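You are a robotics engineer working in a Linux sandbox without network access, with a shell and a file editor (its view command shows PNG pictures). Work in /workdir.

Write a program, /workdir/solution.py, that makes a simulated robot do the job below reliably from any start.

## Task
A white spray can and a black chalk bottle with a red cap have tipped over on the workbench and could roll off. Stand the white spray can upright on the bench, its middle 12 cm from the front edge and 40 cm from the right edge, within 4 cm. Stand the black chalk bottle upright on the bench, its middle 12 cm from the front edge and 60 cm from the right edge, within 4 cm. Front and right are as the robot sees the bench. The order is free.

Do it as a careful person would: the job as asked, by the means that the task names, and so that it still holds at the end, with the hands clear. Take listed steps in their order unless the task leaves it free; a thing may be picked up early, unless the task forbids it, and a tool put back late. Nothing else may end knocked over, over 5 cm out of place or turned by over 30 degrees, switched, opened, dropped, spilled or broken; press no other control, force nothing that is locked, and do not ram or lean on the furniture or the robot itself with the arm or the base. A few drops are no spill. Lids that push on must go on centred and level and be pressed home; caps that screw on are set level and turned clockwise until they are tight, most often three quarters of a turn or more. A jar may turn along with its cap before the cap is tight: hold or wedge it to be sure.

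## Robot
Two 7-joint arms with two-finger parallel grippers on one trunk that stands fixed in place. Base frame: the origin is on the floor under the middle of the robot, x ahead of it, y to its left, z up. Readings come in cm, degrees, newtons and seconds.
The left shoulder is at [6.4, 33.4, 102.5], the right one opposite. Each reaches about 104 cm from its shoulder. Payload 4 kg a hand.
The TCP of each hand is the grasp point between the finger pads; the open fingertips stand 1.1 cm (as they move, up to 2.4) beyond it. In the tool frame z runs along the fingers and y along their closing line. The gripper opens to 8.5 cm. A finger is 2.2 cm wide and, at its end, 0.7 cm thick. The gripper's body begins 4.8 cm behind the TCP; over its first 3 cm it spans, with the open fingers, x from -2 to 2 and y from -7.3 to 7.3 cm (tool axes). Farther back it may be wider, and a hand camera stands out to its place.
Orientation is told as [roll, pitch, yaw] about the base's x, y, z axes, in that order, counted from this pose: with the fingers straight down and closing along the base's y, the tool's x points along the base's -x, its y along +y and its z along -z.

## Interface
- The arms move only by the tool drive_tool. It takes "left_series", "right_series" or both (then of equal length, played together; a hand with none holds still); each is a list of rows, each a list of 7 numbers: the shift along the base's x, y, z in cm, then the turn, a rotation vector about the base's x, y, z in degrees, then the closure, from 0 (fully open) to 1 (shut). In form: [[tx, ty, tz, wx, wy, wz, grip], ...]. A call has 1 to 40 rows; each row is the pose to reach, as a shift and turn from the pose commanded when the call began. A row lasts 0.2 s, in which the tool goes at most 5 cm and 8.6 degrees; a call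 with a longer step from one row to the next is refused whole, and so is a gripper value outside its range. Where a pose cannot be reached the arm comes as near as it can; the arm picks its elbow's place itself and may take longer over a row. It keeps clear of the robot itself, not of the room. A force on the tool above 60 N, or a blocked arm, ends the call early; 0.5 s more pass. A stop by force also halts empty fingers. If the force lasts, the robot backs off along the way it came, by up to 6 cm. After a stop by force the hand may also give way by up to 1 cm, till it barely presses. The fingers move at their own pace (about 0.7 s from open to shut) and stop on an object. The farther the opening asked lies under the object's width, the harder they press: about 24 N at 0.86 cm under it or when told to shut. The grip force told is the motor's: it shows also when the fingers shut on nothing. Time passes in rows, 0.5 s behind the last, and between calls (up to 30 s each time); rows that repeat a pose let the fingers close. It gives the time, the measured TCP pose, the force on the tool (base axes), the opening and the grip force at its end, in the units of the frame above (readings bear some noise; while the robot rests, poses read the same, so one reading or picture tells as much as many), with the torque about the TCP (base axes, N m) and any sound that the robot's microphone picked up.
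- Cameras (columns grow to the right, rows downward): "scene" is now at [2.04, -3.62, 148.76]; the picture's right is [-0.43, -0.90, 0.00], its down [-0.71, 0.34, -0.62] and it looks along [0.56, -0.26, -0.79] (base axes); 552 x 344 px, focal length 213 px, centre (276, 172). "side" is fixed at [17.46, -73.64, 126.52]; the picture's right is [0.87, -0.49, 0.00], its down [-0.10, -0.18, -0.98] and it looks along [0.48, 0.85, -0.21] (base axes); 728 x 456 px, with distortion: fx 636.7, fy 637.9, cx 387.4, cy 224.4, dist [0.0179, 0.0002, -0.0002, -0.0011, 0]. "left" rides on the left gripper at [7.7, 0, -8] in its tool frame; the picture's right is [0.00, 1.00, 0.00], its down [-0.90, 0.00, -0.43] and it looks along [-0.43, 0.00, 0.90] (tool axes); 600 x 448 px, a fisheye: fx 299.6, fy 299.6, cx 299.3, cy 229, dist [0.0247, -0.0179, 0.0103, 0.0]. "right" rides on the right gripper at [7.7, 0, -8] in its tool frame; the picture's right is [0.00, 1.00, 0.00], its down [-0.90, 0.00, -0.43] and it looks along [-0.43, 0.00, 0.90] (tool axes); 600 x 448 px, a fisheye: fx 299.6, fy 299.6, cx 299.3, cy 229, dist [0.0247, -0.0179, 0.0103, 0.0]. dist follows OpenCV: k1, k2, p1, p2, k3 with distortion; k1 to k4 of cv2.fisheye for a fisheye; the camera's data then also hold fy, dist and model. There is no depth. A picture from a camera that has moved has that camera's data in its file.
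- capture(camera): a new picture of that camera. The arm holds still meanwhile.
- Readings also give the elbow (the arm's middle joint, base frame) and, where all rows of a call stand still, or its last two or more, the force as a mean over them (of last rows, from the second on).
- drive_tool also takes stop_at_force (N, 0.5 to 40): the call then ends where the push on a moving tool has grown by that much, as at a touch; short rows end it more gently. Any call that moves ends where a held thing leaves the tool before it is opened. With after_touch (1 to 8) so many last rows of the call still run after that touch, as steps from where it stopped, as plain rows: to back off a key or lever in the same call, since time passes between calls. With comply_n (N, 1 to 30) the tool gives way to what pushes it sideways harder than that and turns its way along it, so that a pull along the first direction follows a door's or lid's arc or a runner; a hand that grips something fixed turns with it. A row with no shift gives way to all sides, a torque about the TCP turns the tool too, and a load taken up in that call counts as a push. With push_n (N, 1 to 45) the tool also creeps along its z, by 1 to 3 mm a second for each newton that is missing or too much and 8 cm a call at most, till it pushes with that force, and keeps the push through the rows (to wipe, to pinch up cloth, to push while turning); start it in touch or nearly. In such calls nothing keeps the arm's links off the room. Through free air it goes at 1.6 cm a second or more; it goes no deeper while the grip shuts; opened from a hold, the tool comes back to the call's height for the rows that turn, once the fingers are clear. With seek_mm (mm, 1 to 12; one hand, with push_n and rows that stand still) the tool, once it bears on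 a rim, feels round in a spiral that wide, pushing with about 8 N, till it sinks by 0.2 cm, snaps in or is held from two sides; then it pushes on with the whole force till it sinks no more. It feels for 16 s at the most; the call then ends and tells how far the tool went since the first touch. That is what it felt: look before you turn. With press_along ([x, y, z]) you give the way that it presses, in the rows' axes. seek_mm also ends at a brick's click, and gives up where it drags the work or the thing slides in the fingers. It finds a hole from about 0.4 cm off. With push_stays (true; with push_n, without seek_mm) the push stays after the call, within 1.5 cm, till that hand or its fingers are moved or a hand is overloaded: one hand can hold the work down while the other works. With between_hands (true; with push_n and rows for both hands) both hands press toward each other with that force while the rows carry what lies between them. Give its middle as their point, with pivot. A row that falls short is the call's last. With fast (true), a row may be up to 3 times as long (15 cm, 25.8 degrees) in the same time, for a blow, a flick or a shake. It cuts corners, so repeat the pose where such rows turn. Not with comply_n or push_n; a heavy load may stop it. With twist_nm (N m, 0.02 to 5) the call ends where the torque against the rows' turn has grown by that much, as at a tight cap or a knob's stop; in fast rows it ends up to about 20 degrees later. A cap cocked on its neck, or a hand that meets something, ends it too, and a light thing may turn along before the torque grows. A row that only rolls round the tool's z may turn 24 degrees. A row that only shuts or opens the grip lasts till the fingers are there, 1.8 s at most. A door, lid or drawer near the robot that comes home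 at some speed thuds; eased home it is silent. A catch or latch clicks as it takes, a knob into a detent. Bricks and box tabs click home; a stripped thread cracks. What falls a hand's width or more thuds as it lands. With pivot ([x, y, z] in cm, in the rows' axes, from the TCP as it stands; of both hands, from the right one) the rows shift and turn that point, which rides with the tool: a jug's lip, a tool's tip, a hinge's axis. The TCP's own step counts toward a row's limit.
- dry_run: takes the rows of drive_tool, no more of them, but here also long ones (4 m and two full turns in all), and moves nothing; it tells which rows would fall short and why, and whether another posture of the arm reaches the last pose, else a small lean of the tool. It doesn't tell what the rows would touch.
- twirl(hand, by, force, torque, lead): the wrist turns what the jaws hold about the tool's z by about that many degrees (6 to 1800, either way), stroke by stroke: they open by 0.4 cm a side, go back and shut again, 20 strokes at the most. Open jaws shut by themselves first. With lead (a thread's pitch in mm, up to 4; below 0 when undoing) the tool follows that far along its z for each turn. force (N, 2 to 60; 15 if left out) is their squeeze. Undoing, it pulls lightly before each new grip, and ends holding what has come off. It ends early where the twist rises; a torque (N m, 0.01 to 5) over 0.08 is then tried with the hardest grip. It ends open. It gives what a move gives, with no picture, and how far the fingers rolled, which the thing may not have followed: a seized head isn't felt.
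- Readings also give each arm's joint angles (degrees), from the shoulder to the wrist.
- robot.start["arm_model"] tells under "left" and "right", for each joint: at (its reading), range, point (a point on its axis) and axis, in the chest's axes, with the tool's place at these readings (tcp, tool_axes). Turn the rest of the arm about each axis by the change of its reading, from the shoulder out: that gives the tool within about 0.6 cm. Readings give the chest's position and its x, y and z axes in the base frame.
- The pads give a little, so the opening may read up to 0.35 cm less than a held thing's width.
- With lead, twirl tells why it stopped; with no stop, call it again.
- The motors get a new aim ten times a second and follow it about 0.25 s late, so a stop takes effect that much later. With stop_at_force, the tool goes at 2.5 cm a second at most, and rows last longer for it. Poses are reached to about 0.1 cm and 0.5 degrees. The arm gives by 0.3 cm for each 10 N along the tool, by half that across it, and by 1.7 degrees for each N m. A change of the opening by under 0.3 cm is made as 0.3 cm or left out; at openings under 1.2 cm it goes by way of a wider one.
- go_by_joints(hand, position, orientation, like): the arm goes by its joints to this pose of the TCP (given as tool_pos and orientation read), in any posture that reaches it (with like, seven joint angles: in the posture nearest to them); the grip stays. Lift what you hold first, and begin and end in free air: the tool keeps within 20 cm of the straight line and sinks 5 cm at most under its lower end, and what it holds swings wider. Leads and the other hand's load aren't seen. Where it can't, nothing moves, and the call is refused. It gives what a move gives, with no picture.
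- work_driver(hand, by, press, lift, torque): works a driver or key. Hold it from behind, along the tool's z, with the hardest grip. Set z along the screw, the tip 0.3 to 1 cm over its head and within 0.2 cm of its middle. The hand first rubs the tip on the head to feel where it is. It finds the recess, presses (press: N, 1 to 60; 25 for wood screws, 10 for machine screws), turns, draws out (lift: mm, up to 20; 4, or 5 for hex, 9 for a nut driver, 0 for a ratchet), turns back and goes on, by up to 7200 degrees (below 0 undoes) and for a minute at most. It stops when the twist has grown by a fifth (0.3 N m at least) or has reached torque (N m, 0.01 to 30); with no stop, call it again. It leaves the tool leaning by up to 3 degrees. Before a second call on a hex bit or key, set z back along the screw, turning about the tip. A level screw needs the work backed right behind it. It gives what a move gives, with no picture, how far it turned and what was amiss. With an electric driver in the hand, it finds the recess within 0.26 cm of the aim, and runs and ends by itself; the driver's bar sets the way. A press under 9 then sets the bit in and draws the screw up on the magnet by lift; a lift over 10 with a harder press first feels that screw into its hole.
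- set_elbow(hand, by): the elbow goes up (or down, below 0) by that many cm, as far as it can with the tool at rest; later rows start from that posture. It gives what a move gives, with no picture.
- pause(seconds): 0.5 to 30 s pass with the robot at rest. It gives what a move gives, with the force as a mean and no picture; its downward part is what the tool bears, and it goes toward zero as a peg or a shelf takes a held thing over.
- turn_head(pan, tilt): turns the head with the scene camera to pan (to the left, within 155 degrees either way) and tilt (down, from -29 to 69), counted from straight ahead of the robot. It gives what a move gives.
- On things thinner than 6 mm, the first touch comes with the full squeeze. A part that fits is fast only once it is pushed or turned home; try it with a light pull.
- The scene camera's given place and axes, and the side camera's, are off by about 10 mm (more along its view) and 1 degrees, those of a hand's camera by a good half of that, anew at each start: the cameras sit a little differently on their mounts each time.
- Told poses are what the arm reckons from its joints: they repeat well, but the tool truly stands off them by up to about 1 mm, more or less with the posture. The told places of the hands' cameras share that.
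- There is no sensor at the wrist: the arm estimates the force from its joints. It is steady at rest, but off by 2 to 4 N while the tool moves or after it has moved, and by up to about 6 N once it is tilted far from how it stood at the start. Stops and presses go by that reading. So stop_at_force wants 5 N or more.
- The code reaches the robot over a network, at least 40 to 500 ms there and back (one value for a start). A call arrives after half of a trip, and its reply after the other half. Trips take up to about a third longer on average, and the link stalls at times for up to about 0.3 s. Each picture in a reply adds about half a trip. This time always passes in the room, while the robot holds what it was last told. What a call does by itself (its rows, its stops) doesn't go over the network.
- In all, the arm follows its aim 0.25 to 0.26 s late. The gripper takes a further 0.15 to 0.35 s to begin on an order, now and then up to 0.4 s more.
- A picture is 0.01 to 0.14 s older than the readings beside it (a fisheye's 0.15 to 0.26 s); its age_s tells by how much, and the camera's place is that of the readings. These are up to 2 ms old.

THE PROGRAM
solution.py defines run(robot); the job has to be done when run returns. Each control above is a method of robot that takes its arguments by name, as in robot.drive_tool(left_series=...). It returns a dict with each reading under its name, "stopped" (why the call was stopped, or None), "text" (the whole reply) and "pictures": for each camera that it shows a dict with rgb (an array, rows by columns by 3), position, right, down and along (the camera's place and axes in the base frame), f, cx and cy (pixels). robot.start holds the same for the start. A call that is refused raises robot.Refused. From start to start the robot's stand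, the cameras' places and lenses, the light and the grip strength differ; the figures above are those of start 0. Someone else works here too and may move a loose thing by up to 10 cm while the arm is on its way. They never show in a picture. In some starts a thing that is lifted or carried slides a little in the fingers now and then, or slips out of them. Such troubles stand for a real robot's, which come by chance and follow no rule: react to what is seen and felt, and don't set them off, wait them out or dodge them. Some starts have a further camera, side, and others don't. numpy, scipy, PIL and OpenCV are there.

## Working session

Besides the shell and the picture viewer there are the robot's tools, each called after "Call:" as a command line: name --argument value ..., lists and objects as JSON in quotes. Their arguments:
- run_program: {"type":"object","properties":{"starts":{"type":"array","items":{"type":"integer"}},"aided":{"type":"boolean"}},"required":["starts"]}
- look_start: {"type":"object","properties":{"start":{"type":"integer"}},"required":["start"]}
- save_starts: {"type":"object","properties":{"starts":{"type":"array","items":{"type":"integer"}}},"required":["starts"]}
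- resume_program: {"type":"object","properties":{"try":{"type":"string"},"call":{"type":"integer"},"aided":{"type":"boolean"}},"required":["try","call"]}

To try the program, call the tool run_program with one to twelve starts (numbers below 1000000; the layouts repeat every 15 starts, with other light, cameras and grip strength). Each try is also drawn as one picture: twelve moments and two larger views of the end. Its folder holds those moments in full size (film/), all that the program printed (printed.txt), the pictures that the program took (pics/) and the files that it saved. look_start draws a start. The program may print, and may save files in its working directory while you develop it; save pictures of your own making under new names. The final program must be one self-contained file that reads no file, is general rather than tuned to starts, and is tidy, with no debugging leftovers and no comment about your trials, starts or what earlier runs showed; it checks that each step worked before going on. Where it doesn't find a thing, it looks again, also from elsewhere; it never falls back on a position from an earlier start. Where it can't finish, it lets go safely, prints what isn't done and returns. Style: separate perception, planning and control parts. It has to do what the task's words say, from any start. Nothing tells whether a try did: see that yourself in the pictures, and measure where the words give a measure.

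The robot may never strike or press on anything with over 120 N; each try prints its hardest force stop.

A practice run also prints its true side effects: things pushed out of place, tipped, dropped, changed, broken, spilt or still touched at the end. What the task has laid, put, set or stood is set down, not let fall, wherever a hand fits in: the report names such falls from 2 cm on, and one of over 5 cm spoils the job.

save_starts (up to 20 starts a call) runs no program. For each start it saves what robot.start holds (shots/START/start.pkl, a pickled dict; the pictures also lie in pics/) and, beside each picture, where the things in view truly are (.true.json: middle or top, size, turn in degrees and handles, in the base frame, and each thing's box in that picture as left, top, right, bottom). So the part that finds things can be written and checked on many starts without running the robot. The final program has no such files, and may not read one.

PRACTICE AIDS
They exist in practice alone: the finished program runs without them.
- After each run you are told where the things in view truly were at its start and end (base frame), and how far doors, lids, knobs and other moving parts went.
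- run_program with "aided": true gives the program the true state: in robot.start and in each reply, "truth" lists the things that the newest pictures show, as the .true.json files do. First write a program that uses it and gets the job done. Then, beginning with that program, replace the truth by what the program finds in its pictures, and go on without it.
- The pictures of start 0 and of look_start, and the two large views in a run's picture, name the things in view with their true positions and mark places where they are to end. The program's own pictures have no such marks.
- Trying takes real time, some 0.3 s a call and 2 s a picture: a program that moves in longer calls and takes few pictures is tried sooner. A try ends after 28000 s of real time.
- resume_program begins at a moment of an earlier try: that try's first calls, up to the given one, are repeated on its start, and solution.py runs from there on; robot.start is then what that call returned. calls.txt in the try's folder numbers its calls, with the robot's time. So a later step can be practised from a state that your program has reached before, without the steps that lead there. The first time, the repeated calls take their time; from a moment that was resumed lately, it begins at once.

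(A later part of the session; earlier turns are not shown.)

View /workdir/runs/021_start110/film.png

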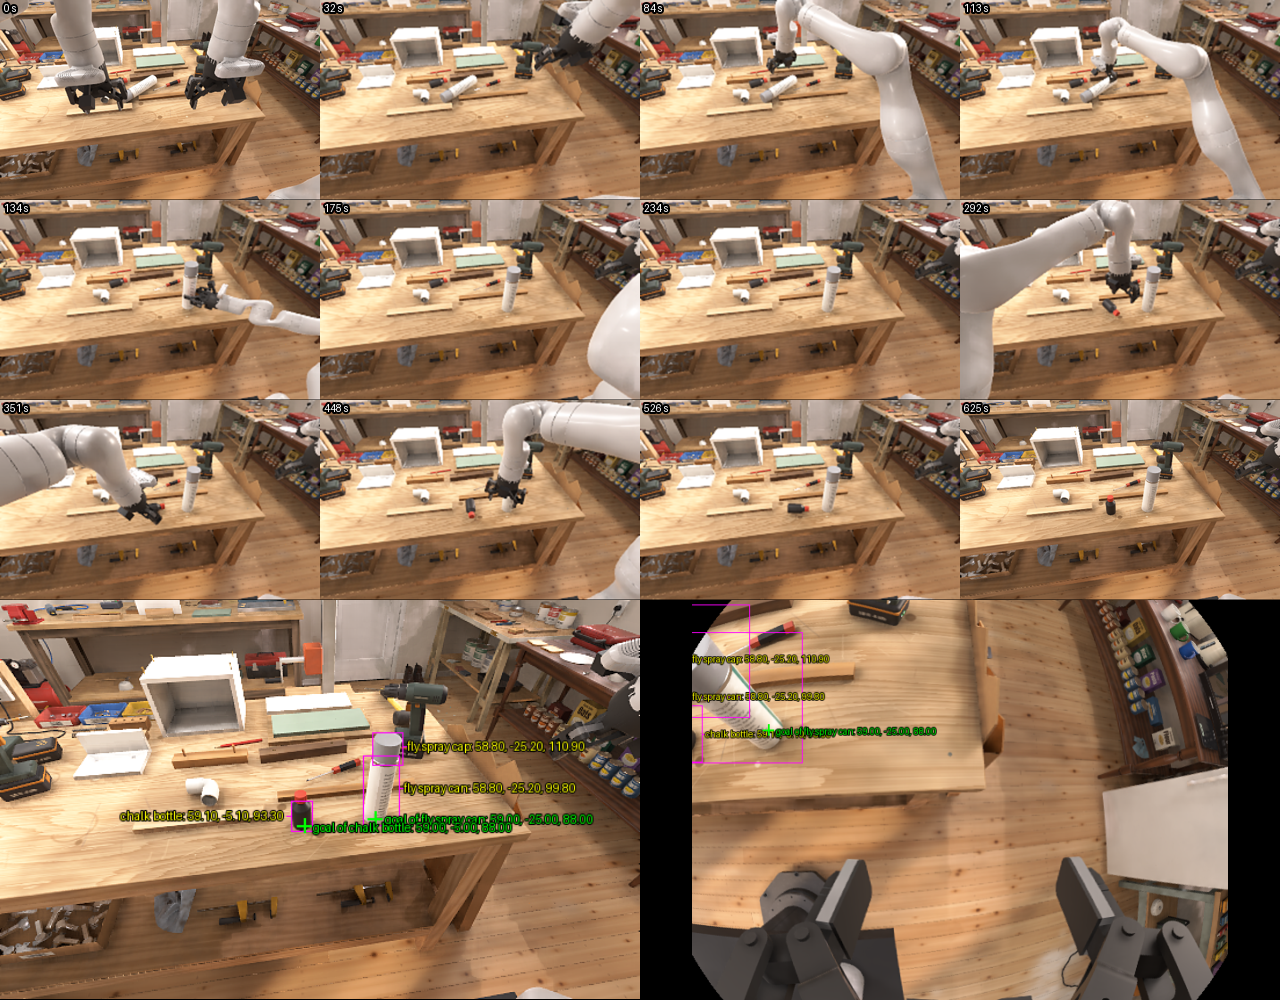

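View /workdir/runs/021_start107/film.png

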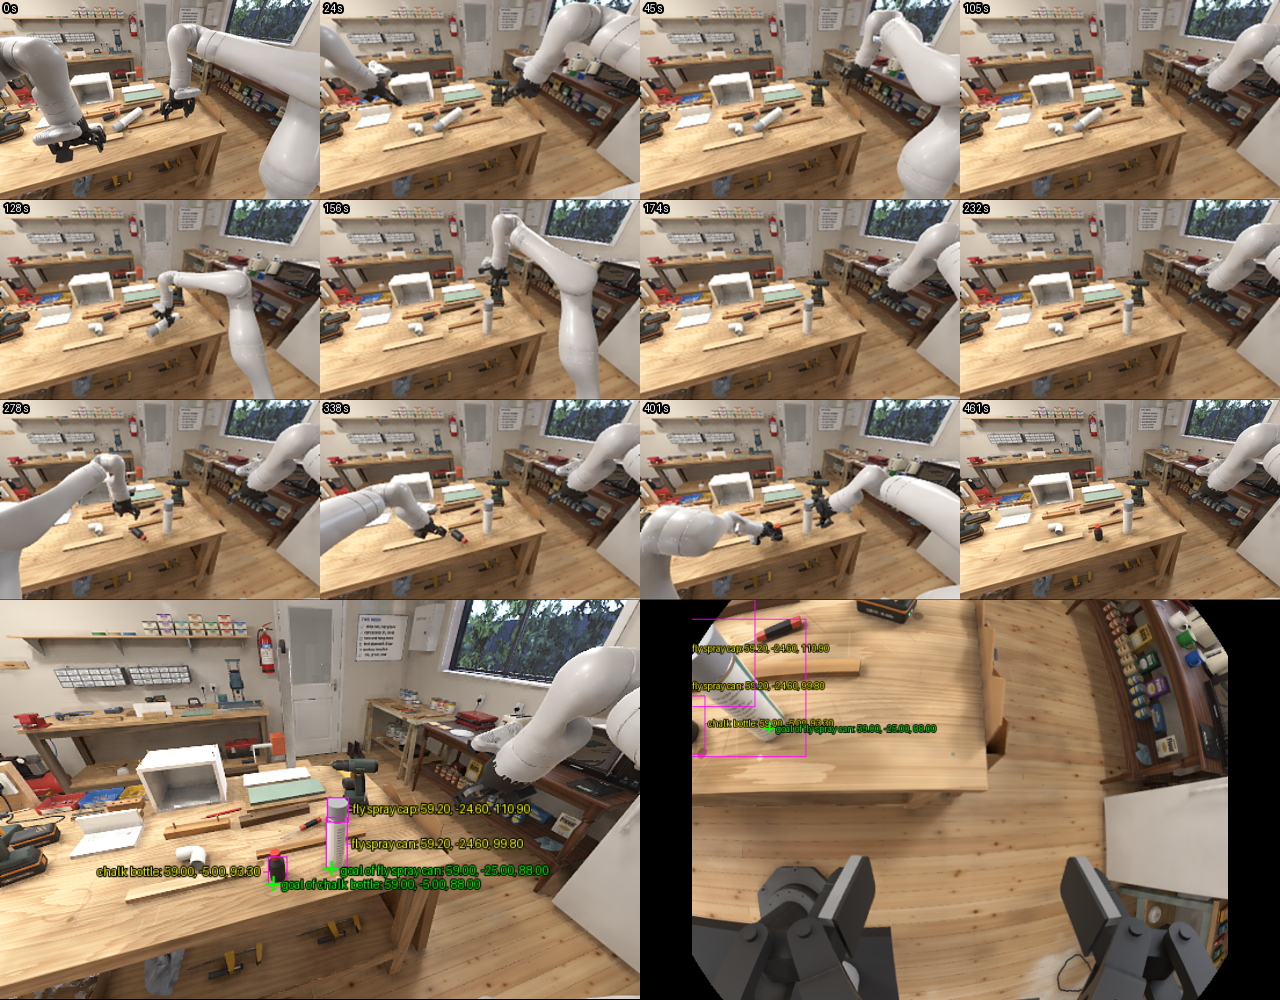

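View /workdir/runs/021_start108/film.png

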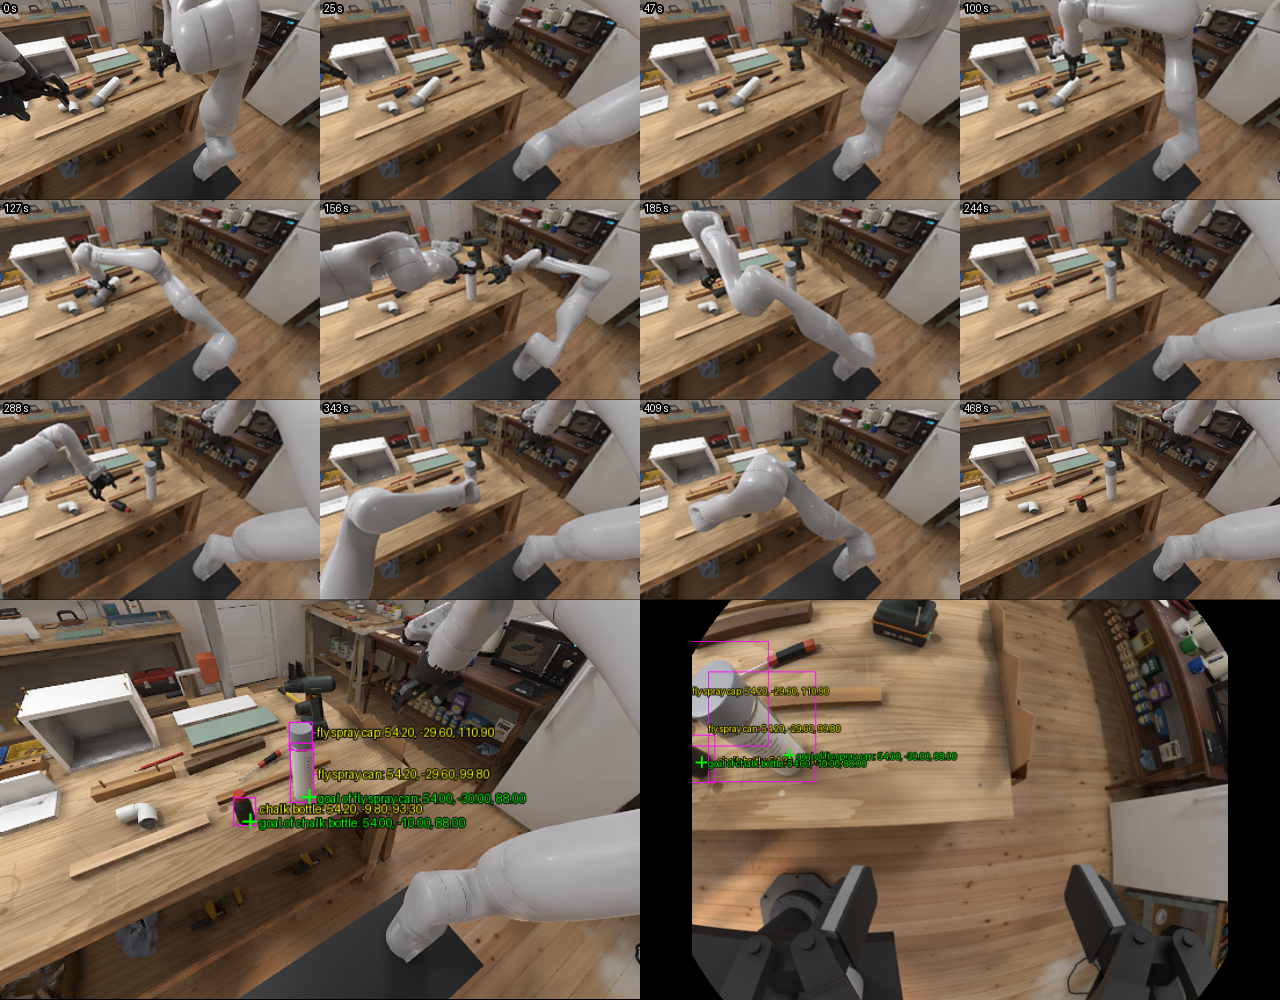

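```bash
cd /workdir && for s in 107 108 110; do echo "== $s"; cat runs/021_start$s/printed.txt; grep -n -i "left the tool" runs/021_start$s/calls.txt | cut -c1-400; done; ls runs/021_start110; head -5 runs/021_start110/calls.txt | cut -c1-300; for s in 101 102 103 104 105 106; do echo "== $s"; cat runs/020_start$s/printed.txt; done
```

```text
== 107
Setback: carrying the black chalk bottle ended early: stopped in row 8 (left hand): the held thing left the tool; the commanded pose is now the measured one.
== 108
Setback: carrying the black chalk bottle ended early: stopped in row 15 (left hand): the held thing left the tool; the commanded pose is now the measured one.
== 110
Setback: carrying the black chalk bottle ended early: stopped in row 20 (left hand): the held thing left the tool; the commanded pose is now the measured one.
Setback: carrying the black chalk bottle ended early: stopped in row 22 (left hand): the held thing left the tool; the commanded pose is now the measured one.
calls.txt
film
film.png
pics
printed.txt
solution.py
1 8.2 s go_by_joints
2 16.7 s go_by_joints
3 18.2 s drive_tool
4 18.4 s capture
5 20.8 s drive_tool
== 101
Setback: carrying the white spray can ended early: stopped in row 7 (right hand): the held thing left the tool; the commanded pose is now the measured one.
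== 102
== 103
== 104
== 105
== 106
```

Call:
run_program --starts '[3113,3114,3115,3116,3117,3118,3119,3120,3121,3122,3123,3124]'

```text
start 3113: the simulator could not run this start; take another

start 3114: the simulator could not run this start; take another

start 3115: the simulator could not run this start; take another

start 3116: the simulator could not run this start; take another

start 3117: the program ran to its end; ended at 412 s after 145 calls; force stops 0; side effects: none; picture: runs/022_start3117/film.png
truly, at the start (base frame, cm): fly spray can middle [77.3, -0.7, 91.1], turned 39.0 degrees; assembly bench top [92.0, 35.0, 88.0], turned 90.0 degrees; chalk bottle middle [85.2, 13.4, 90.5], turned -159.0 degrees; floor offcut middle [64.0, 22.0, 88.9], turned 90.0 degrees; fly spray cap middle [70.3, 8.0, 91.1], turned 39.0 degrees
truly, at the end (base frame, cm): fly spray can middle [59.2, -24.3, 99.8], turned 76.0 degrees; assembly bench top [92.0, 35.0, 88.0], turned 90.0 degrees; chalk bottle middle [59.1, -5.0, 93.3], turned 111.0 degrees; fly spray cap middle [59.2, -24.3, 110.9], turned 76.0 degrees
truly, parts that move: dowel slides from 0 (shut) to 14 (open) mm: 0 at the start, 0 to 0 on the way, 0 at the end; bench impact driver chuck turns from 0 (shut) to 360 (open) degrees: -0 at the start, -0 to -0 on the way, -0 at the end; bench impact driver trigger slides from 0 (shut) to 7 (open) mm: -0 at the start, -0 to -0 on the way, -0 at the end; bench drill chuck turns from 0 (shut) to 360 (open) degrees: -0 at the start, -0 to -0 on the way, -0 at the end; first old screw head turns from 0 (shut) to 360 (open) degrees: -0 at the start, -0 to -0 on the way, -0 at the end; bench drill direction switch slides from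 -4 (shut) to 4 (open) mm: 4 at the start, 4 to 4 on the way, 4 at the end; bench drill trigger slides from 0 (shut) to 7 (open) mm: -0 at the start, -0 to -0 on the way, -0 at the end; second old screw head turns from 0 (shut) to 360 (open) degrees: -0 at the start, -0 to -0 on the way, -0 at the end

start 3118: the simulator could not run this start; take another

start 3119: the simulator could not run this start; take another

start 3120: the program ran to its end; ended at 410 s after 146 calls; force stops 0; side effects: none; picture: runs/022_start3120/film.png
truly, at the start (base frame, cm): fly spray can middle [72.3, -5.7, 91.1], turned 39.0 degrees; assembly bench top [87.0, 30.0, 88.0], turned 90.0 degrees; chalk bottle middle [80.2, 8.5, 90.5], turned -159.0 degrees; floor offcut middle [59.0, 17.0, 88.9], turned 90.0 degrees; fly spray cap middle [65.3, 3.0, 91.1], turned 39.0 degrees; waste elbow middle [69.5, 17.5, 90.3], turned 89.0 degrees
truly, at the end (base frame, cm): fly spray can middle [54.1, -29.6, 99.8], turned 73.0 degrees; assembly bench top [87.0, 30.0, 88.0], turned 90.0 degrees; chalk bottle middle [54.1, -9.7, 93.3], turned 121.0 degrees; fly spray cap middle [54.1, -29.6, 110.9], turned 73.0 degrees
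truly, parts that move: dowel slides from 0 (shut) to 14 (open) mm: 0 at the start, 0 to 0 on the way, 0 at the end; bench impact driver chuck turns from 0 (shut) to 360 (open) degrees: -0 at the start, -0 to -0 on the way, -0 at the end; bench impact driver trigger slides from 0 (shut) to 7 (open) mm: -0 at the start, -0 to -0 on the way, -0 at the end; bench impact driver direction switch slides from -4 (shut) to 4 (open) mm: 4 at the start, 4 to 4 on the way, 4 at the end; bench drill chuck turns from 0 (shut) to 360 (open) degrees: -0 at the start, -0 to -0 on the way, -0 at the end; first old screw head turns from 0 (shut) to 360 (open) degrees: -0 at the start, -0 to -0 on the way, -0 at the end; second old screw head turns from 0 (shut) to 360 (open) degrees: -0 at the start, -0 to -0 on the way, -0 at the end; bench drill direction switch slides from -4 (shut) to 4 (open) mm: 4 at the start, 4 to 4 on the way, 4 at the end

start 3121: the simulator could not run this start; take another

start 3122: the program ran to its end; ended at 418 s after 145 calls; force stops 0; side effects: none; picture: runs/022_start3122/film.png
truly, at the start (base frame, cm): fly spray can middle [77.3, -0.7, 91.1], turned 39.0 degrees; assembly bench top [92.0, 35.0, 88.0], turned 90.0 degrees; chalk bottle middle [85.2, 13.5, 90.5], turned -159.0 degrees; floor offcut middle [64.0, 22.0, 88.9], turned 90.0 degrees; fly spray cap middle [70.3, 8.0, 91.1], turned 39.0 degrees; waste elbow middle [74.5, 22.5, 90.3], turned 89.0 degrees
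truly, at the end (base frame, cm): fly spray can middle [59.2, -24.8, 99.8], turned 74.0 degrees; assembly bench top [92.0, 35.0, 88.0], turned 90.0 degrees; chalk bottle middle [59.1, -4.7, 93.3], turned 112.0 degrees; fly spray cap middle [59.2, -24.8, 110.9], turned 74.0 degrees
truly, parts that move: dowel slides from 0 (shut) to 14 (open) mm: 0 at the start, 0 to 0 on the way, 0 at the end; bench impact driver chuck turns from 0 (shut) to 360 (open) degrees: -0 at the start, -0 to -0 on the way, -0 at the end; bench impact driver trigger slides from 0 (shut) to 7 (open) mm: -0 at the start, -0 to -0 on the way, -0 at the end; bench impact driver direction switch slides from -4 (shut) to 4 (open) mm: 4 at the start, 4 to 4 on the way, 4 at the end; bench drill chuck turns from 0 (shut) to 360 (open) degrees: -0 at the start, -0 to -0 on the way, -0 at the end; first old screw head turns from 0 (shut) to 360 (open) degrees: -0 at the start, -0 to -0 on the way, -0 at the end; bench drill direction switch slides from -4 (shut) to 4 (open) mm: 4 at the start, 4 to 4 on the way, 4 at the end; bench drill trigger slides from 0 (shut) to 7 (open) mm: -0 at the start, -0 to -0 on the way, -0 at the end

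start 3123: the simulator could not run this start; take another

start 3124: the program ran to its end; ended at 403 s after 144 calls; force stops 0; side effects: none; picture: runs/022_start3124/film.png
truly, at the start (base frame, cm): fly spray can middle [77.3, 4.3, 91.1], turned 39.0 degrees; assembly bench top [92.0, 40.0, 88.0], turned 90.0 degrees; chalk bottle middle [85.2, 18.4, 90.5], turned -159.0 degrees; floor offcut middle [70.0, -15.0, 88.9], turned 90.0 degrees
truly, at the end (base frame, cm): fly spray can middle [59.1, -19.8, 99.8], turned 108.0 degrees; assembly bench top [92.0, 40.0, 88.0], turned 90.0 degrees; chalk bottle middle [59.1, 0.2, 93.3], turned 108.0 degrees; fly spray cap middle [59.1, -19.8, 110.9], turned 108.0 degrees
truly, parts that move: dowel slides from 0 (shut) to 14 (open) mm: 0 at the start, 0 to 0 on the way, 0 at the end; bench impact driver chuck turns from 0 (shut) to 360 (open) degrees: -0 at the start, -0 to -0 on the way, -0 at the end; bench drill chuck turns from 0 (shut) to 360 (open) degrees: -0 at the start, -0 to -0 on the way, -0 at the end; bench drill direction switch slides from -4 (shut) to 4 (open) mm: 4 at the start, 4 to 4 on the way, 4 at the end; bench drill trigger slides from 0 (shut) to 7 (open) mm: -0 at the start, -0 to -0 on the way, -0 at the end; second old screw head turns from 0 (shut) to 360 (open) degrees: -0 at the start, -0 to -0 on the way, -0 at the end; first old screw head turns from 0 (shut) to 360 (open) degrees: -0 at the start, -0 to -0 on the way, -0 at the end; cam lock turns from 0 (shut) to 180 (open) degrees: 0 at the start, 0 to 0 on the way, 0 at the end
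```

```bash
cd /workdir && sed -n 1,60p solution.py && grep -n -E "^(class|def|# -|# =)" solution.py | head -150
```

```text
"""Stand the spray can and the chalk bottle upright at their places on the bench.

Parts: geometry, perception (cameras, bench, things), planning (arms, paths, grasps),
control (moves and grips) and the job that ties them together.
Lengths are in cm and angles in radians, in the robot's base frame, unless a name says otherwise.
"""
import contextlib
import copy
import itertools
from dataclasses import dataclass, replace

import cv2
import numpy as np
from scipy import ndimage, optimize
from scipy.spatial.transform import Rotation, Slerp

# ======================================================================================
# Geometry
# ======================================================================================

HANDS = ("left", "right")
OTHER = {"left": "right", "right": "left"}
UP = np.array([0.0, 0.0, 1.0])
FINGERS_DOWN = np.diag([-1.0, 1.0, -1.0])


class Trouble(Exception):
    """A step did not work out; the message says which."""


def norm(v):
    return np.linalg.norm(v, axis=-1)


def unit(v):
    return v / np.maximum(norm(v), 1e-9)[..., None]


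def dot(a, b):
    return (a * b).sum(-1)


def level(v):
    return v * np.array([1.0, 1.0, 0.0])


def heading(angle):
    return np.stack([np.cos(angle), np.sin(angle), np.zeros_like(angle)], -1)


def apply(rotation, v):
    return np.einsum("...ij,...j->...i", rotation, v)


def inverse(rotation):
    return np.swapaxes(rotation, -1, -2)


def turn(vector):
    """Rotation matrices for rotation vectors of any batch shape."""
17:# ======================================================================================
19:# ======================================================================================
27:class Trouble(Exception):
31:def norm(v):
35:def unit(v):
39:def dot(a, b):
43:def level(v):
47:def heading(angle):
51:def apply(rotation, v):
55:def inverse(rotation):
59:def turn(vector):
65:def turn_vector(rotation):
69:def swing(a, b):
75:def frame(z, x):
82:def ramp(values, low, high):
86:def shortfall(value, wanted):
91:def combinations(*choices):
97:class Pose:
123:class Batch:
130:def chain(*poses):
136:def path_lengths(paths, units):
143:class Shape:
177:class Thing:
236:def fingertip(opening):
241:def gripper_parts(opening):
262:# ======================================================================================
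264:# ======================================================================================
266:class Lens:
309:class View:
360:def flat_grid(low, high, cell, height):
366:def blur(image, sigma):
370:def texture(rgb, seen, sigma):
379:def match_marks(views):
403:def calibrate(views):
429:def agreement(views, layers, grid, window):
446:def matching_layers(view):
450:def smooth_costs(costs, step_cost, jump_cost):
463:def sweep_heights(views, grid, highest):
478:def on_bench(corner, points):
482:def find_corner(views, top):
520:class Relief:
585:def likeness(view, shape, upright=False):
600:def ray_gaps(thing, eyes, rays):
624:def silhouette(thing, eyes, rays, softness):
635:def pixels_near(thing, views, band, others=()):
654:def fit_thing(guess, views, leeway, axes=np.eye(3), others=()):
684:def cap_contrast(thing, views):
699:def spot_candidates(shape, views, corner, low, high, count):
747:def resting(thing, top):
753:def find_thing(shape, views, corner, low, high, others=()):
774:class Scene:
829:# ======================================================================================
831:# ======================================================================================
833:class Arm:
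922:class Obstacles:
944:def varied(cost, traits, count):
954:def wanted_clearance(room, path, margin):
961:def curved_paths(arm, start, goal, winding, rise, pull, lean):
975:def plan_route(arm, q, goal, obstacles):
986:def is_workable(arm, q, path, obstacles):
992:def plan_viewpoints(arm, lens, mount, target, extent, obstacles, count):
1012:def plan_watchpoints(arm, mount, thing, holder, obstacles):
1045:class Grasps(Batch):
1053:class Move:
1069:def cheapest_first(moves):
1073:def drawn_back(poses):
1078:def comfort_cost(arm, poses, slack):
1082:def arm_cost(arm, obstacles, poses):
1091:def hand_cost(obstacles, poses, width, opening):
1103:def plan_grasps(arm, thing, obstacles, failed):
1127:def placing_poses(grasp, thing, target):
1138:def carry_paths(start, end, winding, shift_end, yaw_start, tip_start):
1151:def raised_over(relief, paths, load, held):
1161:def fall_risk(relief, paths, held):
1174:def legs(relief, carry, held):
1183:def plan_carries(hand, arm, grasps, thing, targets, obstacles, lift):
1225:def standing_targets(goal, obstacles):
1234:def lying_targets(goal, corner, obstacles):
1255:class MovePlanner:
1295:# ======================================================================================
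1297:# ======================================================================================
1299:class Hands:
1386:# ======================================================================================
1388:# ======================================================================================
1390:class Job:
1707:def run(robot):
```

```bash
cd /workdir && ls -d runs/022_* && for d in runs/022_*; do echo "$d: $(ls $d | tr '\n' ' ') calls=$(wc -l < $d/calls.txt 2>/dev/null) printed=$(cat $d/printed.txt 2>/dev/null | head -3)"; done; free -g; nproc; df -h /workdir | tail -1; ps aux --sort=-%mem | head -5 | cut -c1-200
```

```text
runs/022_start3113
runs/022_start3114
runs/022_start3115
runs/022_start3116
runs/022_start3117
runs/022_start3118
runs/022_start3119
runs/022_start3120
runs/022_start3121
runs/022_start3122
runs/022_start3123
runs/022_start3124
runs/022_start3113: pics printed.txt solution.py  calls= printed=
runs/022_start3114: pics printed.txt solution.py  calls= printed=
runs/022_start3115: pics printed.txt solution.py  calls= printed=
runs/022_start3116: pics printed.txt solution.py  calls= printed=
runs/022_start3117: calls.txt film film.png pics printed.txt solution.py  calls=145 printed=
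runs/022_start3118: pics printed.txt solution.py  calls= printed=
runs/022_start3119: pics printed.txt solution.py  calls= printed=
runs/022_start3120: calls.txt film film.png pics printed.txt solution.py  calls=146 printed=
runs/022_start3121: pics printed.txt solution.py  calls= printed=
runs/022_start3122: calls.txt film film.png pics printed.txt solution.py  calls=145 printed=
runs/022_start3123: pics printed.txt solution.py  calls= printed=
runs/022_start3124: calls.txt film film.png pics printed.txt solution.py  calls=144 printed=
               total        used        free      shared  buff/cache   available
Mem:               3           0           3           0           0           3
Swap:              0           0           0
2
/dev/vda        252G  5.7G   76G   7% /
USER       PID %CPU %MEM    VSZ   RSS TTY      STAT START   TIME COMMAND
root         1  0.3  0.3  66300 13772 ?        S<Ll 13:05   2:11 /process_api --firecracker-init --addr 0.0.0.0:2024 --max-ws-buffer-size 32768 --block-local-connections --log-vsock-port 5002 --contro
agent    17553  0.0  0.1   7112  4208 ?        R    23:32   0:00 ps aux --sort=-%mem
agent      444  0.0  0.0   5980  3456 ?        Ss   13:05   0:00 bash /dev/fd/3bash: runs/022_start3113/calls.txt: No such file or directory
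bash: runs/022_start3114/calls.txt: No such file or directory
bash: runs/022_start3115/calls.txt: No such file or directory
bash: runs/022_start3116/calls.txt: No such file or directory
bash: runs/022_start3118/calls.txt: No such file or directory
bash: runs/022_start3119/calls.txt: No such file or directory
bash: runs/022_start3121/calls.txt: No such file or directory
bash: runs/022_start3123/calls.txt: No such file or directory
```

```bash
cd /workdir && sed -n 1295,1720p solution.py
```

```text
# ======================================================================================
# Control
# ======================================================================================

class Hands:
    """Moves and grips through the robot's interface; keeps the newest readings."""
    BRISK, GENTLE, SLOW, CREEP = (4.0, 0.13), (3.0, 0.125), (0.9, 0.04), (0.2, 0.02)    # cm and radians a row

    def __init__(self, robot):
        self.robot, self.readings = robot, robot.start
        self.closure = dict.fromkeys(HANDS, 0.0)

    def pose(self, hand):
        turned = Rotation.from_euler("xyz", self.readings[f"{hand}_orientation"], degrees=True)
        return Pose(np.array(self.readings[f"{hand}_tool_pos"]), turned.as_matrix() @ FINGERS_DOWN)

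    def joints(self, hand):
        return np.radians(self.readings[f"{hand}_joint angles"])

    def opening(self, hand):
        return self.readings[f"{hand}_opening"]

    def is_shut(self, hand):
        return self.closure[hand] == 1.0

    def is_at(self, hand, goal, tolerance):
        pose = self.pose(hand)
        return norm(pose.p - goal.p) + 10 * norm(turn_vector(pose.R @ goal.R.T)) < tolerance

    def rows(self, hand, path):
        origin = self.pose(hand)
        turns = np.degrees(turn_vector(path.R @ origin.R.T))
        return np.column_stack([path.p - origin.p, turns, np.full(len(path), self.closure[hand])])

    def drive(self, hand, rows, **options):
        """One call; returns why it was stopped, or None."""
        try:
            self.readings = self.robot.drive_tool(**{f"{hand}_series": np.round(rows, 3).tolist()}, **options)
        except self.robot.Refused as refusal:
            raise Trouble(f"a move was refused: {refusal}") from refusal
        return self.readings["stopped"]

    def move(self, hand, path, pace, **options):
        """Follow a path from where the hand is, easing in and out; returns why it was stopped, or None."""
        path = chain(self.pose(hand), path)
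        due = np.concatenate([[0], np.cumsum(path_lengths(path, pace) + 1e-6)])
        count = int(np.ceil(due[-1])) + 2
        speed = np.minimum(np.minimum(np.arange(count), np.arange(count)[::-1]) + 1, 3)
        times = np.minimum(np.cumsum(speed) / speed.sum() * due[-1], due[-1])
        ahead = Pose(np.column_stack([np.interp(times, due, column) for column in path.p.T]),
                     Slerp(due, Rotation.from_matrix(path.R))(times).as_matrix())
        while len(ahead):
            rows = self.rows(hand, ahead[:40])
            rows = rows[:max(1, np.cumprod(norm(rows[:, 3:6]) < 160).sum())]
            jumps = np.diff(rows[:, :6], axis=0, prepend=0)
            if norm(jumps[0, :3]) > 4.9 or norm(jumps[0, 3:]) > 8.5:
                return "fell behind its path"
            rows = rows[:np.cumprod(norm(jumps[:, 3:]) <= 8.5).sum()]
            stopped = self.drive(hand, rows, **options)
            if stopped:
                return stopped
            ahead = ahead[len(rows):]
        return None

    def can_follow(self, hand, path):
        """Whether the robot expects to reach every pose of the path."""
        picks = np.unique(np.linspace(0, len(path) - 1, 40).round().astype(int))
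        try:
            reply = self.robot.dry_run(**{f"{hand}_series": np.round(self.rows(hand, path[picks]), 3).tolist()})
        except self.robot.Refused:
            return False
        return "fall short" not in reply["text"]

    def swing_to(self, hand, goal, joints):
        """Go by the joints into a given posture; returns whether the robot did."""
        angles = Rotation.from_matrix(goal.R @ FINGERS_DOWN).as_euler("xyz", degrees=True)
        try:
            self.readings = self.robot.go_by_joints(hand=hand, position=goal.p.tolist(), orientation=angles.tolist(),
                                                    like=np.degrees(joints).tolist())
        except self.robot.Refused:
            return False
        return self.is_at(hand, goal, 2.0)

    def set_opening(self, hand, opening):
        self.closure[hand] = float(np.clip(1 - opening / FULL_OPENING, 0, 1))
        self.drive(hand, [[0.0] * 6 + [self.closure[hand]]] * 3)

    def picture(self, camera):
        return self.robot.capture(camera=camera)["pictures"][camera]


# ======================================================================================
# The job
# ======================================================================================

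class Job:
    # Where the left hand looks from, the right one mirrored: x, y, height over the shoulder, lean, twist.
    OVERVIEW = ((42, 30, 22.5, 0.5, 0.0), (48, 12, 20.5, 0.35, -0.9), (60, 22, 20.5, 0.55, 0.6),
                (54, 48, 20.5, 0.35, -0.6), (38, 50, 20.5, 0.6, 0.5))
    FARTHER = ((62, 4, 24.0, 0.8, 0.0), (70, 25, 24.0, 0.9, -0.5), (64, 50, 24.0, 0.9, 0.5), (45, 68, 24.0, 0.6, 0.0))
    PARKED = OVERVIEW[-1]

    def __init__(self, robot):
        self.hands = Hands(robot)
        self.arms = {hand: Arm(robot.start, hand) for hand in HANDS}
        self.scene = None
        self.relief = Relief(self.arms["left"].shoulder[2])    # till the bench is found: all under the shoulders
        self.cameras = {}           # each hand's lens and its place on the hand
        self.parked = set(HANDS)
        self.holder = None          # the hand that is at a thing
        self.held = None            # that thing, in the tool's frame
        self.failed_grasps = []
        self.done = set()           # what has been seen in its place since anything was last handled

    # ---- getting about

    def station(self, hand, x, y, height, lean, twist):
        arm = self.arms[hand]
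        side = np.sign(arm.shoulder[1])
        return arm.leaning(np.array([x, side * y, arm.shoulder[2] + height]), lean, side * twist)

    def usual_posture(self, hand, pose):
        return self.arms[hand].posture(pose[None])[0][0]

    def obstacles(self, hand, but=None, once_parked=False):
        """What is in the hand's way, with the other arm as it is or as it will be once parked."""
        other = OTHER[hand]
        pose, q = self.hands.pose(other), self.hands.joints(other)
        if once_parked and other not in self.parked:
            pose = self.station(other, *self.PARKED)
            q = self.usual_posture(other, pose)
        balls = np.concatenate([self.arms[other].links(q), pose.place(HAND_BALLS)])
        return Obstacles(self.relief, self.scene.known(but) if self.scene else [], balls)

    def go(self, hand, goal):
        """Bring the empty hand to a pose; returns whether it got there."""
        path = plan_route(self.arms[hand], self.hands.joints(hand), goal, self.obstacles(hand))
        if path is None:
            return False
        self.parked.discard(hand)
        stopped = self.hands.move(hand, path, Hands.BRISK)
        if stopped:
            raise Trouble(f"the {hand} hand was stopped on its way: {stopped}")
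        return self.hands.is_at(hand, goal, 1.5)

    def travel(self, hand, goal):
        """Like go, with the other arm out of the way first, and by way of the parking place if need be."""
        self.park(OTHER[hand])
        if self.go(hand, goal):
            return True
        self.park(hand)
        return self.go(hand, goal)

    def park(self, hand):
        """Bring the hand out of the way, and its arm, whose elbow wanders as it works, into the usual posture."""
        if hand in self.parked:
            return
        goal = self.station(hand, *self.PARKED)
        if not self.go(hand, goal):
            self.rise(hand)
            self.go(hand, goal)
        if np.abs(self.hands.joints(hand) - self.usual_posture(hand, goal)).max() > 0.3:
            self.swing(hand, goal)
        self.parked.add(hand)

    def rise(self, hand):
        """Lift the hand over everything on the bench, drawing it in toward its shoulder."""
        pose, arm = self.hands.pose(hand), self.arms[hand]
        height = max(arm.shoulder[2] + 20.0 - pose.p[2], 0.0)
        self.hands.move(hand, pose.shifted((UP - 0.4 * arm.outward(pose.p)) * height), Hands.GENTLE, stop_at_force=20)

    def swing(self, hand, goal):
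        if not self.hands.swing_to(hand, goal, self.usual_posture(hand, goal)):
            raise Trouble(f"the {hand} arm cannot get into its working posture")

    # ---- looking

    def view(self, hand):
        """A new picture from the hand's camera."""
        def parts(of):
            return [self.hands.pose(of).place(part) for part in gripper_parts(self.hands.opening(of))]

        solids = parts(hand)[:5] + (parts(self.holder) if self.holder == OTHER[hand] else [])
        pose, view = self.hands.pose(hand), View(hand, self.hands.picture(hand), solids)
        if hand not in self.cameras:
            self.cameras[hand] = view.lens, Pose(pose.local(view.pose.p[None])[0], pose.R.T @ view.pose.R)
        return self.scene.adopt(view) if self.scene else view

    def overview(self, stations):
        return [self.view(hand) for hand in HANDS for station in stations
                if self.travel(hand, self.station(hand, *station))]

    def survey(self):
        """Find the bench, its edges and what lies on it."""
        for hand in HANDS:
            self.swing(hand, self.station(hand, *self.OVERVIEW[0]))
        views = self.overview(self.OVERVIEW)
        try:
            self.scene = Scene(views)
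        except Trouble:
            self.scene = Scene(views + self.overview(self.FARTHER))
        self.relief = self.scene.relief

    def search(self, shape):
        views = []
        for stations in (self.OVERVIEW, self.FARTHER):
            views += self.overview(stations)
            self.scene.search(shape, views)
            if self.scene.things[shape]:
                return self.scene.things[shape]
        raise Trouble(f"the {shape.name} is nowhere to be seen")

    def close_views(self, target, extent, count):
        hand = min(HANDS, key=lambda h: norm(target - self.arms[h].shoulder) + 8 * (h in self.parked))
        obstacles = self.obstacles(hand, once_parked=True)
        poses = plan_viewpoints(self.arms[hand], *self.cameras[hand], target, extent, obstacles, count)
        return [self.view(hand) for pose in poses if self.travel(hand, pose)]

    def inspect(self, shape):
        """Find a thing's present pose from close by."""
        for _ in range(4):
            guess = self.scene.things[shape] or self.search(shape)
            views = self.close_views(guess.middle, 8 + shape.length / 3, 5 if guess.lies else 4)
            if len(views) > 1 and self.scene.locate(shape, views, guess.middle):
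                return self.scene.things[shape]
        raise Trouble(f"the {shape.name} cannot be made out from close by")

    def check_grip(self):
        if self.hands.opening(self.holder) < 2 * self.held.shape.radius - 1.0:
            raise Trouble(f"the {self.held.shape.name} is no longer in the hand")

    def has_sagged(self, hand):
        """Whether the hand's own camera shows what it holds hanging lower than it did; if so, keep that pose."""
        pose = self.hands.pose(hand)
        expected = self.held.carried_by(pose)
        thing, match = fit_thing(expected, [self.view(hand)], HELD_LEEWAY, pose.R)
        self.check_grip()
        sag = (expected.underside() - thing.underside())[:, 2].max()
        if match < 0.5 or sag < 1.0:
            return False
        self.held = thing.seen_from(pose)
        return True

    def held_thing(self):
        """Check the grip, and let the other hand see how the thing now sits in the fingers."""
        shape, pose, watcher = self.held.shape, self.hands.pose(self.holder), OTHER[self.holder]
        self.check_grip()
        expected = self.scene.things[shape] = self.held.carried_by(pose)
        points = plan_watchpoints(self.arms[watcher], self.cameras[watcher][1], expected, pose, self.obstacles(watcher))
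        for point in [None] * (watcher not in self.parked) + points:
            if point is None or self.go(watcher, point):
                thing, match = fit_thing(expected, [self.view(watcher)], HELD_LEEWAY, pose.R, self.scene.known(shape))
                if match > 0.48:
                    self.held = thing.seen_from(pose)
                    return thing
        return expected

    # ---- handling

    def choose_move(self, thing):
        """The best planned move that the robot's own check agrees with."""
        for hand in HANDS:
            self.park(hand)
        planner = MovePlanner(self.arms, {hand: self.hands.joints(hand) for hand in HANDS},
                              {hand: self.obstacles(hand, thing.shape) for hand in HANDS}, self.failed_grasps)
        for move in planner.moves(thing, self.scene.goal(thing.shape), self.scene.corner):
            if self.hands.can_follow(move.hand, move.rehearsal()):
                return move
        raise Trouble(f"there is no way to take the {thing.shape.name} to its place")

    def confirm(self, hand, thing, least_match):
        """Check with the hand's own camera that the thing is still where it was found."""
        seen, match = fit_thing(thing, [self.view(hand)], RESTING_LEEWAY, others=self.scene.known(thing.shape))
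        if match < least_match or seen.offset_from(thing) > 1.3:
            raise Trouble(f"the {thing.shape.name} is no longer where it was")

    def pick(self, move, thing):
        hand, shape = move.hand, thing.shape
        if not self.travel(hand, drawn_back(move.grasp)):
            raise Trouble(f"the hand does not get to the {shape.name}")
        self.confirm(hand, thing, 0.45 if thing.lies else 0.3)
        self.hands.set_opening(hand, move.opening)
        self.holder, self.held = hand, thing.seen_from(move.grasp)
        self.hands.move(hand, move.grasp, Hands.SLOW, stop_at_force=9)
        if not self.hands.is_at(hand, move.grasp, 0.6):
            raise Trouble(f"the fingers met something on their way to the {shape.name}")
        self.confirm(hand, thing, 0.25)
        self.hands.set_opening(hand, 0.0)
        if abs(self.hands.opening(hand) - 2 * shape.radius) > 0.7:
            raise Trouble(f"the {shape.name} does not sit well between the fingers")

    def carry(self, hand, path):
        shape = self.held.shape
        stopped = self.hands.move(hand, path, Hands.GENTLE)
        self.scene.things[shape] = self.held.carried_by(self.hands.pose(hand))
        if stopped:
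            raise Trouble(f"carrying the {shape.name} ended early: {stopped}")

    def find_carry(self, hand, targets, lift):
        """The best way over one of the targets for the thing as it sits in the fingers now; or None."""
        arm, pose, q = self.arms[hand], self.hands.pose(hand), self.hands.joints(hand)
        grip, obstacles = Grasps(pose[None], q[None], np.zeros(1), np.zeros(1)), self.obstacles(hand, self.held.shape)
        for move in plan_carries(hand, arm, grip, self.held.carried_by(pose), targets, obstacles, lift):
            if is_workable(arm, q, move.rehearsal(), obstacles) and self.hands.can_follow(hand, move.rehearsal()):
                return move
        return None

    def bring_over(self, hand, targets, lift=0.0):
        """Carry the thing over one of the targets, by a new way if it sags in the fingers; returns which, or None."""
        for _ in range(5):
            move = self.find_carry(hand, targets, lift)
            if move is None:
                break
            *first_legs, last_leg = legs(self.relief, move.carry, self.held)
            for leg in first_legs:
                self.carry(hand, leg)
                if self.has_sagged(hand):
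                    break
            else:
                self.carry(hand, last_leg)
                return move.target
            lift = 0.0
        return None

    def set_down(self, hand, target):
        """Lower the held thing till the bench bears it, setting it straight first if it has slid."""
        def is_over(thing):
            askew = norm(swing(thing.axis, target.axis))
            return askew < (0.2 if target.lies else 0.09) and norm(level(thing.middle - target.middle)) < 1.8

        shape = self.held.shape
        for _ in range(7):
            thing = self.held_thing()
            if not is_over(thing):
                spare = lying_targets(self.scene.goal(shape), self.scene.corner, self.obstacles(hand, shape))
                target = self.bring_over(hand, [(target, 0.0)]) or self.bring_over(hand, spare)
                if target is None:
                    break
                continue
            lowest = self.hands.pose(hand).shifted(-UP * (self.scene.height_of(thing) + 2.0))
            stopped = self.hands.move(hand, lowest, Hands.CREEP, stop_at_force=6)
            thing = self.held_thing()
            height = self.scene.height_of(thing)
            if height < 0.8 and (stopped or height > -1.3) and (target.lies or thing.tilt < 0.12):
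                return
            self.carry(hand, self.hands.pose(hand).shifted(UP * 1.5)[None])
        raise Trouble(f"the {shape.name} cannot be set down properly")

    def release(self, hand, opening):
        """Open the fingers and draw the hand back."""
        self.scene.settle(self.held.carried_by(self.hands.pose(hand)))
        self.held = None
        self.hands.set_opening(hand, opening)
        self.hands.move(hand, drawn_back(self.hands.pose(hand)), Hands.GENTLE)
        self.hands.set_opening(hand, FULL_OPENING)
        self.holder = None
        self.park(OTHER[hand])

    def let_go(self):
        """After trouble: put down whatever is still held, and get the hand clear."""
        if not self.held:
            return
        hand, opening = self.holder, 2 * self.held.shape.radius + 1.1
        if self.hands.is_shut(hand):
            self.hands.set_opening(hand, 0.0)
            pose = self.hands.pose(hand)
            height = self.scene.height_of(self.held.carried_by(pose))
            if self.hands.opening(hand) < 1.0:
                opening = 0.0
            elif height > 0.5:
                self.hands.move(hand, pose.shifted(-UP * (height + 2.0)), Hands.CREEP, stop_at_force=6)
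        self.release(hand, opening)

    def relocate(self, thing):
        """Bring a thing one move nearer to standing at its place."""
        move = self.choose_move(thing)
        self.done.clear()
        try:
            self.pick(move, thing)
        except Trouble:
            self.failed_grasps.append(move.grasp)
            raise
        if self.bring_over(move.hand, [(move.target, 0.0)], LIFT) is None:
            self.failed_grasps.append(move.grasp)
            raise Trouble(f"the arm cannot carry the {thing.shape.name} with this grasp")
        self.set_down(move.hand, move.target)
        self.release(move.hand, 2 * thing.shape.radius + 2.2)

    def stand(self, shape, moves):
        """Work on a thing till it is seen standing at its place, with so many moves at the most."""
        for moves_left in range(moves, -1, -1):
            try:
                self.let_go()
                thing = self.inspect(shape)
                if self.scene.is_in_place(shape):
                    self.done.add(shape)
                    return
                if moves_left:
                    self.relocate(thing)
            except Trouble as trouble:
                print(f"Setback: {trouble}.")
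                if self.scene.things[shape] is None:
                    return

    def stand_all(self):
        """Go round the things till each has been seen in its place since anything was last handled."""
        for moves in (6, 6, 4, 0):
            for shape in SHAPES:
                if shape not in self.done:
                    self.stand(shape, moves)


def run(robot):
    job = Job(robot)
    try:
        job.survey()
        job.stand_all()
        for hand in HANDS:
            job.park(hand)
    except (Trouble, robot.Refused) as trouble:
        print(f"Stopping: {trouble}.")
        with contextlib.suppress(Trouble, robot.Refused):
            job.let_go()
    for shape in SHAPES:
        if shape not in job.done:
            print(f"Not done: the {shape.name} has not been seen standing at its place.")
```

```bash
cd /workdir && for d in runs/022_*; do n=$(ls $d/pics | grep -c png); first=$(ls -tr $d/pics | head -1); last=$(ls -tr $d/pics | tail -1); echo "$d: pics=$n first=$(stat -c %y $d/pics/$first 2>/dev/null | cut -c12-19) last=$last $(stat -c %y $d/pics/$last 2>/dev/null| cut -c12-19) printed=$(stat -c '%s %y' $d/printed.txt | cut -c1-22)"; done; echo; for d in runs/021_*; do n=$(ls $d/pics | grep -c png); first=$(ls -tr $d/pics | head -1); last=$(ls -tr $d/pics | tail -1); echo "$d: pics=$n first=$(stat -c %y $d/pics/$first | cut -c12-19) last=$last $(stat -c %y $d/pics/$last | cut -c12-19)"; done; ls dev
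```

```text
runs/022_start3113: pics=14 first=00:00:00 last=000_left.json 00:00:00 printed=0 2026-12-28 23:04:44.
runs/022_start3114: pics=14 first=00:00:00 last=000_left.json 00:00:00 printed=0 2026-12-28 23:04:44.
runs/022_start3115: pics=14 first=00:00:00 last=000_left.json 00:00:00 printed=0 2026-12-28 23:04:44.
runs/022_start3116: pics=14 first=00:00:00 last=000_left.json 00:00:00 printed=0 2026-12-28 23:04:45.
runs/022_start3117: pics=57 first=00:00:00 last=000_left.json 00:00:00 printed=0 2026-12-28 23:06:10.
runs/022_start3118: pics=14 first=00:00:00 last=000_left.json 00:00:00 printed=0 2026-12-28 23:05:25.
runs/022_start3119: pics=14 first=00:00:00 last=000_left.json 00:00:00 printed=0 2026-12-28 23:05:25.
runs/022_start3120: pics=57 first=00:00:00 last=000_left.json 00:00:00 printed=0 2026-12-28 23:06:12.
runs/022_start3121: pics=14 first=00:00:00 last=000_left.json 00:00:00 printed=0 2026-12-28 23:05:27.
runs/022_start3122: pics=57 first=00:00:00 last=000_left.json 00:00:00 printed=0 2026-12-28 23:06:08.
runs/022_start3123: pics=14 first=00:00:00 last=000_left.json 00:00:00 printed=0 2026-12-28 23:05:27.
runs/022_start3124: pics=57 first=00:00:00 last=000_left.json 00:00:00 printed=0 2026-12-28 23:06:07.

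runs/021_start107: pics=64 first=00:00:00 last=000_left.json 00:00:00
runs/021_start108: pics=63 first=00:00:00 last=000_left.json 00:00:00
runs/021_start109: pics=57 first=00:00:00 last=000_left.json 00:00:00
runs/021_start110: pics=78 first=00:00:00 last=000_left.json 00:00:00
runs/021_start111: pics=57 first=00:00:00 last=000_left.json 00:00:00
runs/021_start112: pics=57 first=00:00:00 last=000_left.json 00:00:00
armtest.py
brief.sh
build.py
common.py
debug.py
drop.py
gather.py
held0.pkl
held1.pkl
iktest.py
like.pkl
m1.png
m2.png
m3.png
montage.py
o0.txt
o1.txt
sc_drop.py
sc_goal.py
show.sh
t_cal.py
t_cap.py
t_col.py
t_confirm.py
t_corner.py
t_det.py
t_direct.py
t_disc.py
t_dsm.py
t_edge.py
t_expo.py
t_false.py
t_false2.py
t_find.py
t_held.py
t_held2.py
t_heldall.py
t_jumps.py
t_lab.py
t_like.py
t_like2.py
t_map.py
t_mont.py
t_moves.py
t_null.py
t_ortho.py
t_ov.py
t_own.py
t_plan.py
t_plan2.py
t_r2.py
t_rand.py
t_rel.py
t_route.py
t_search.py
t_slips.py
t_watch.py
```

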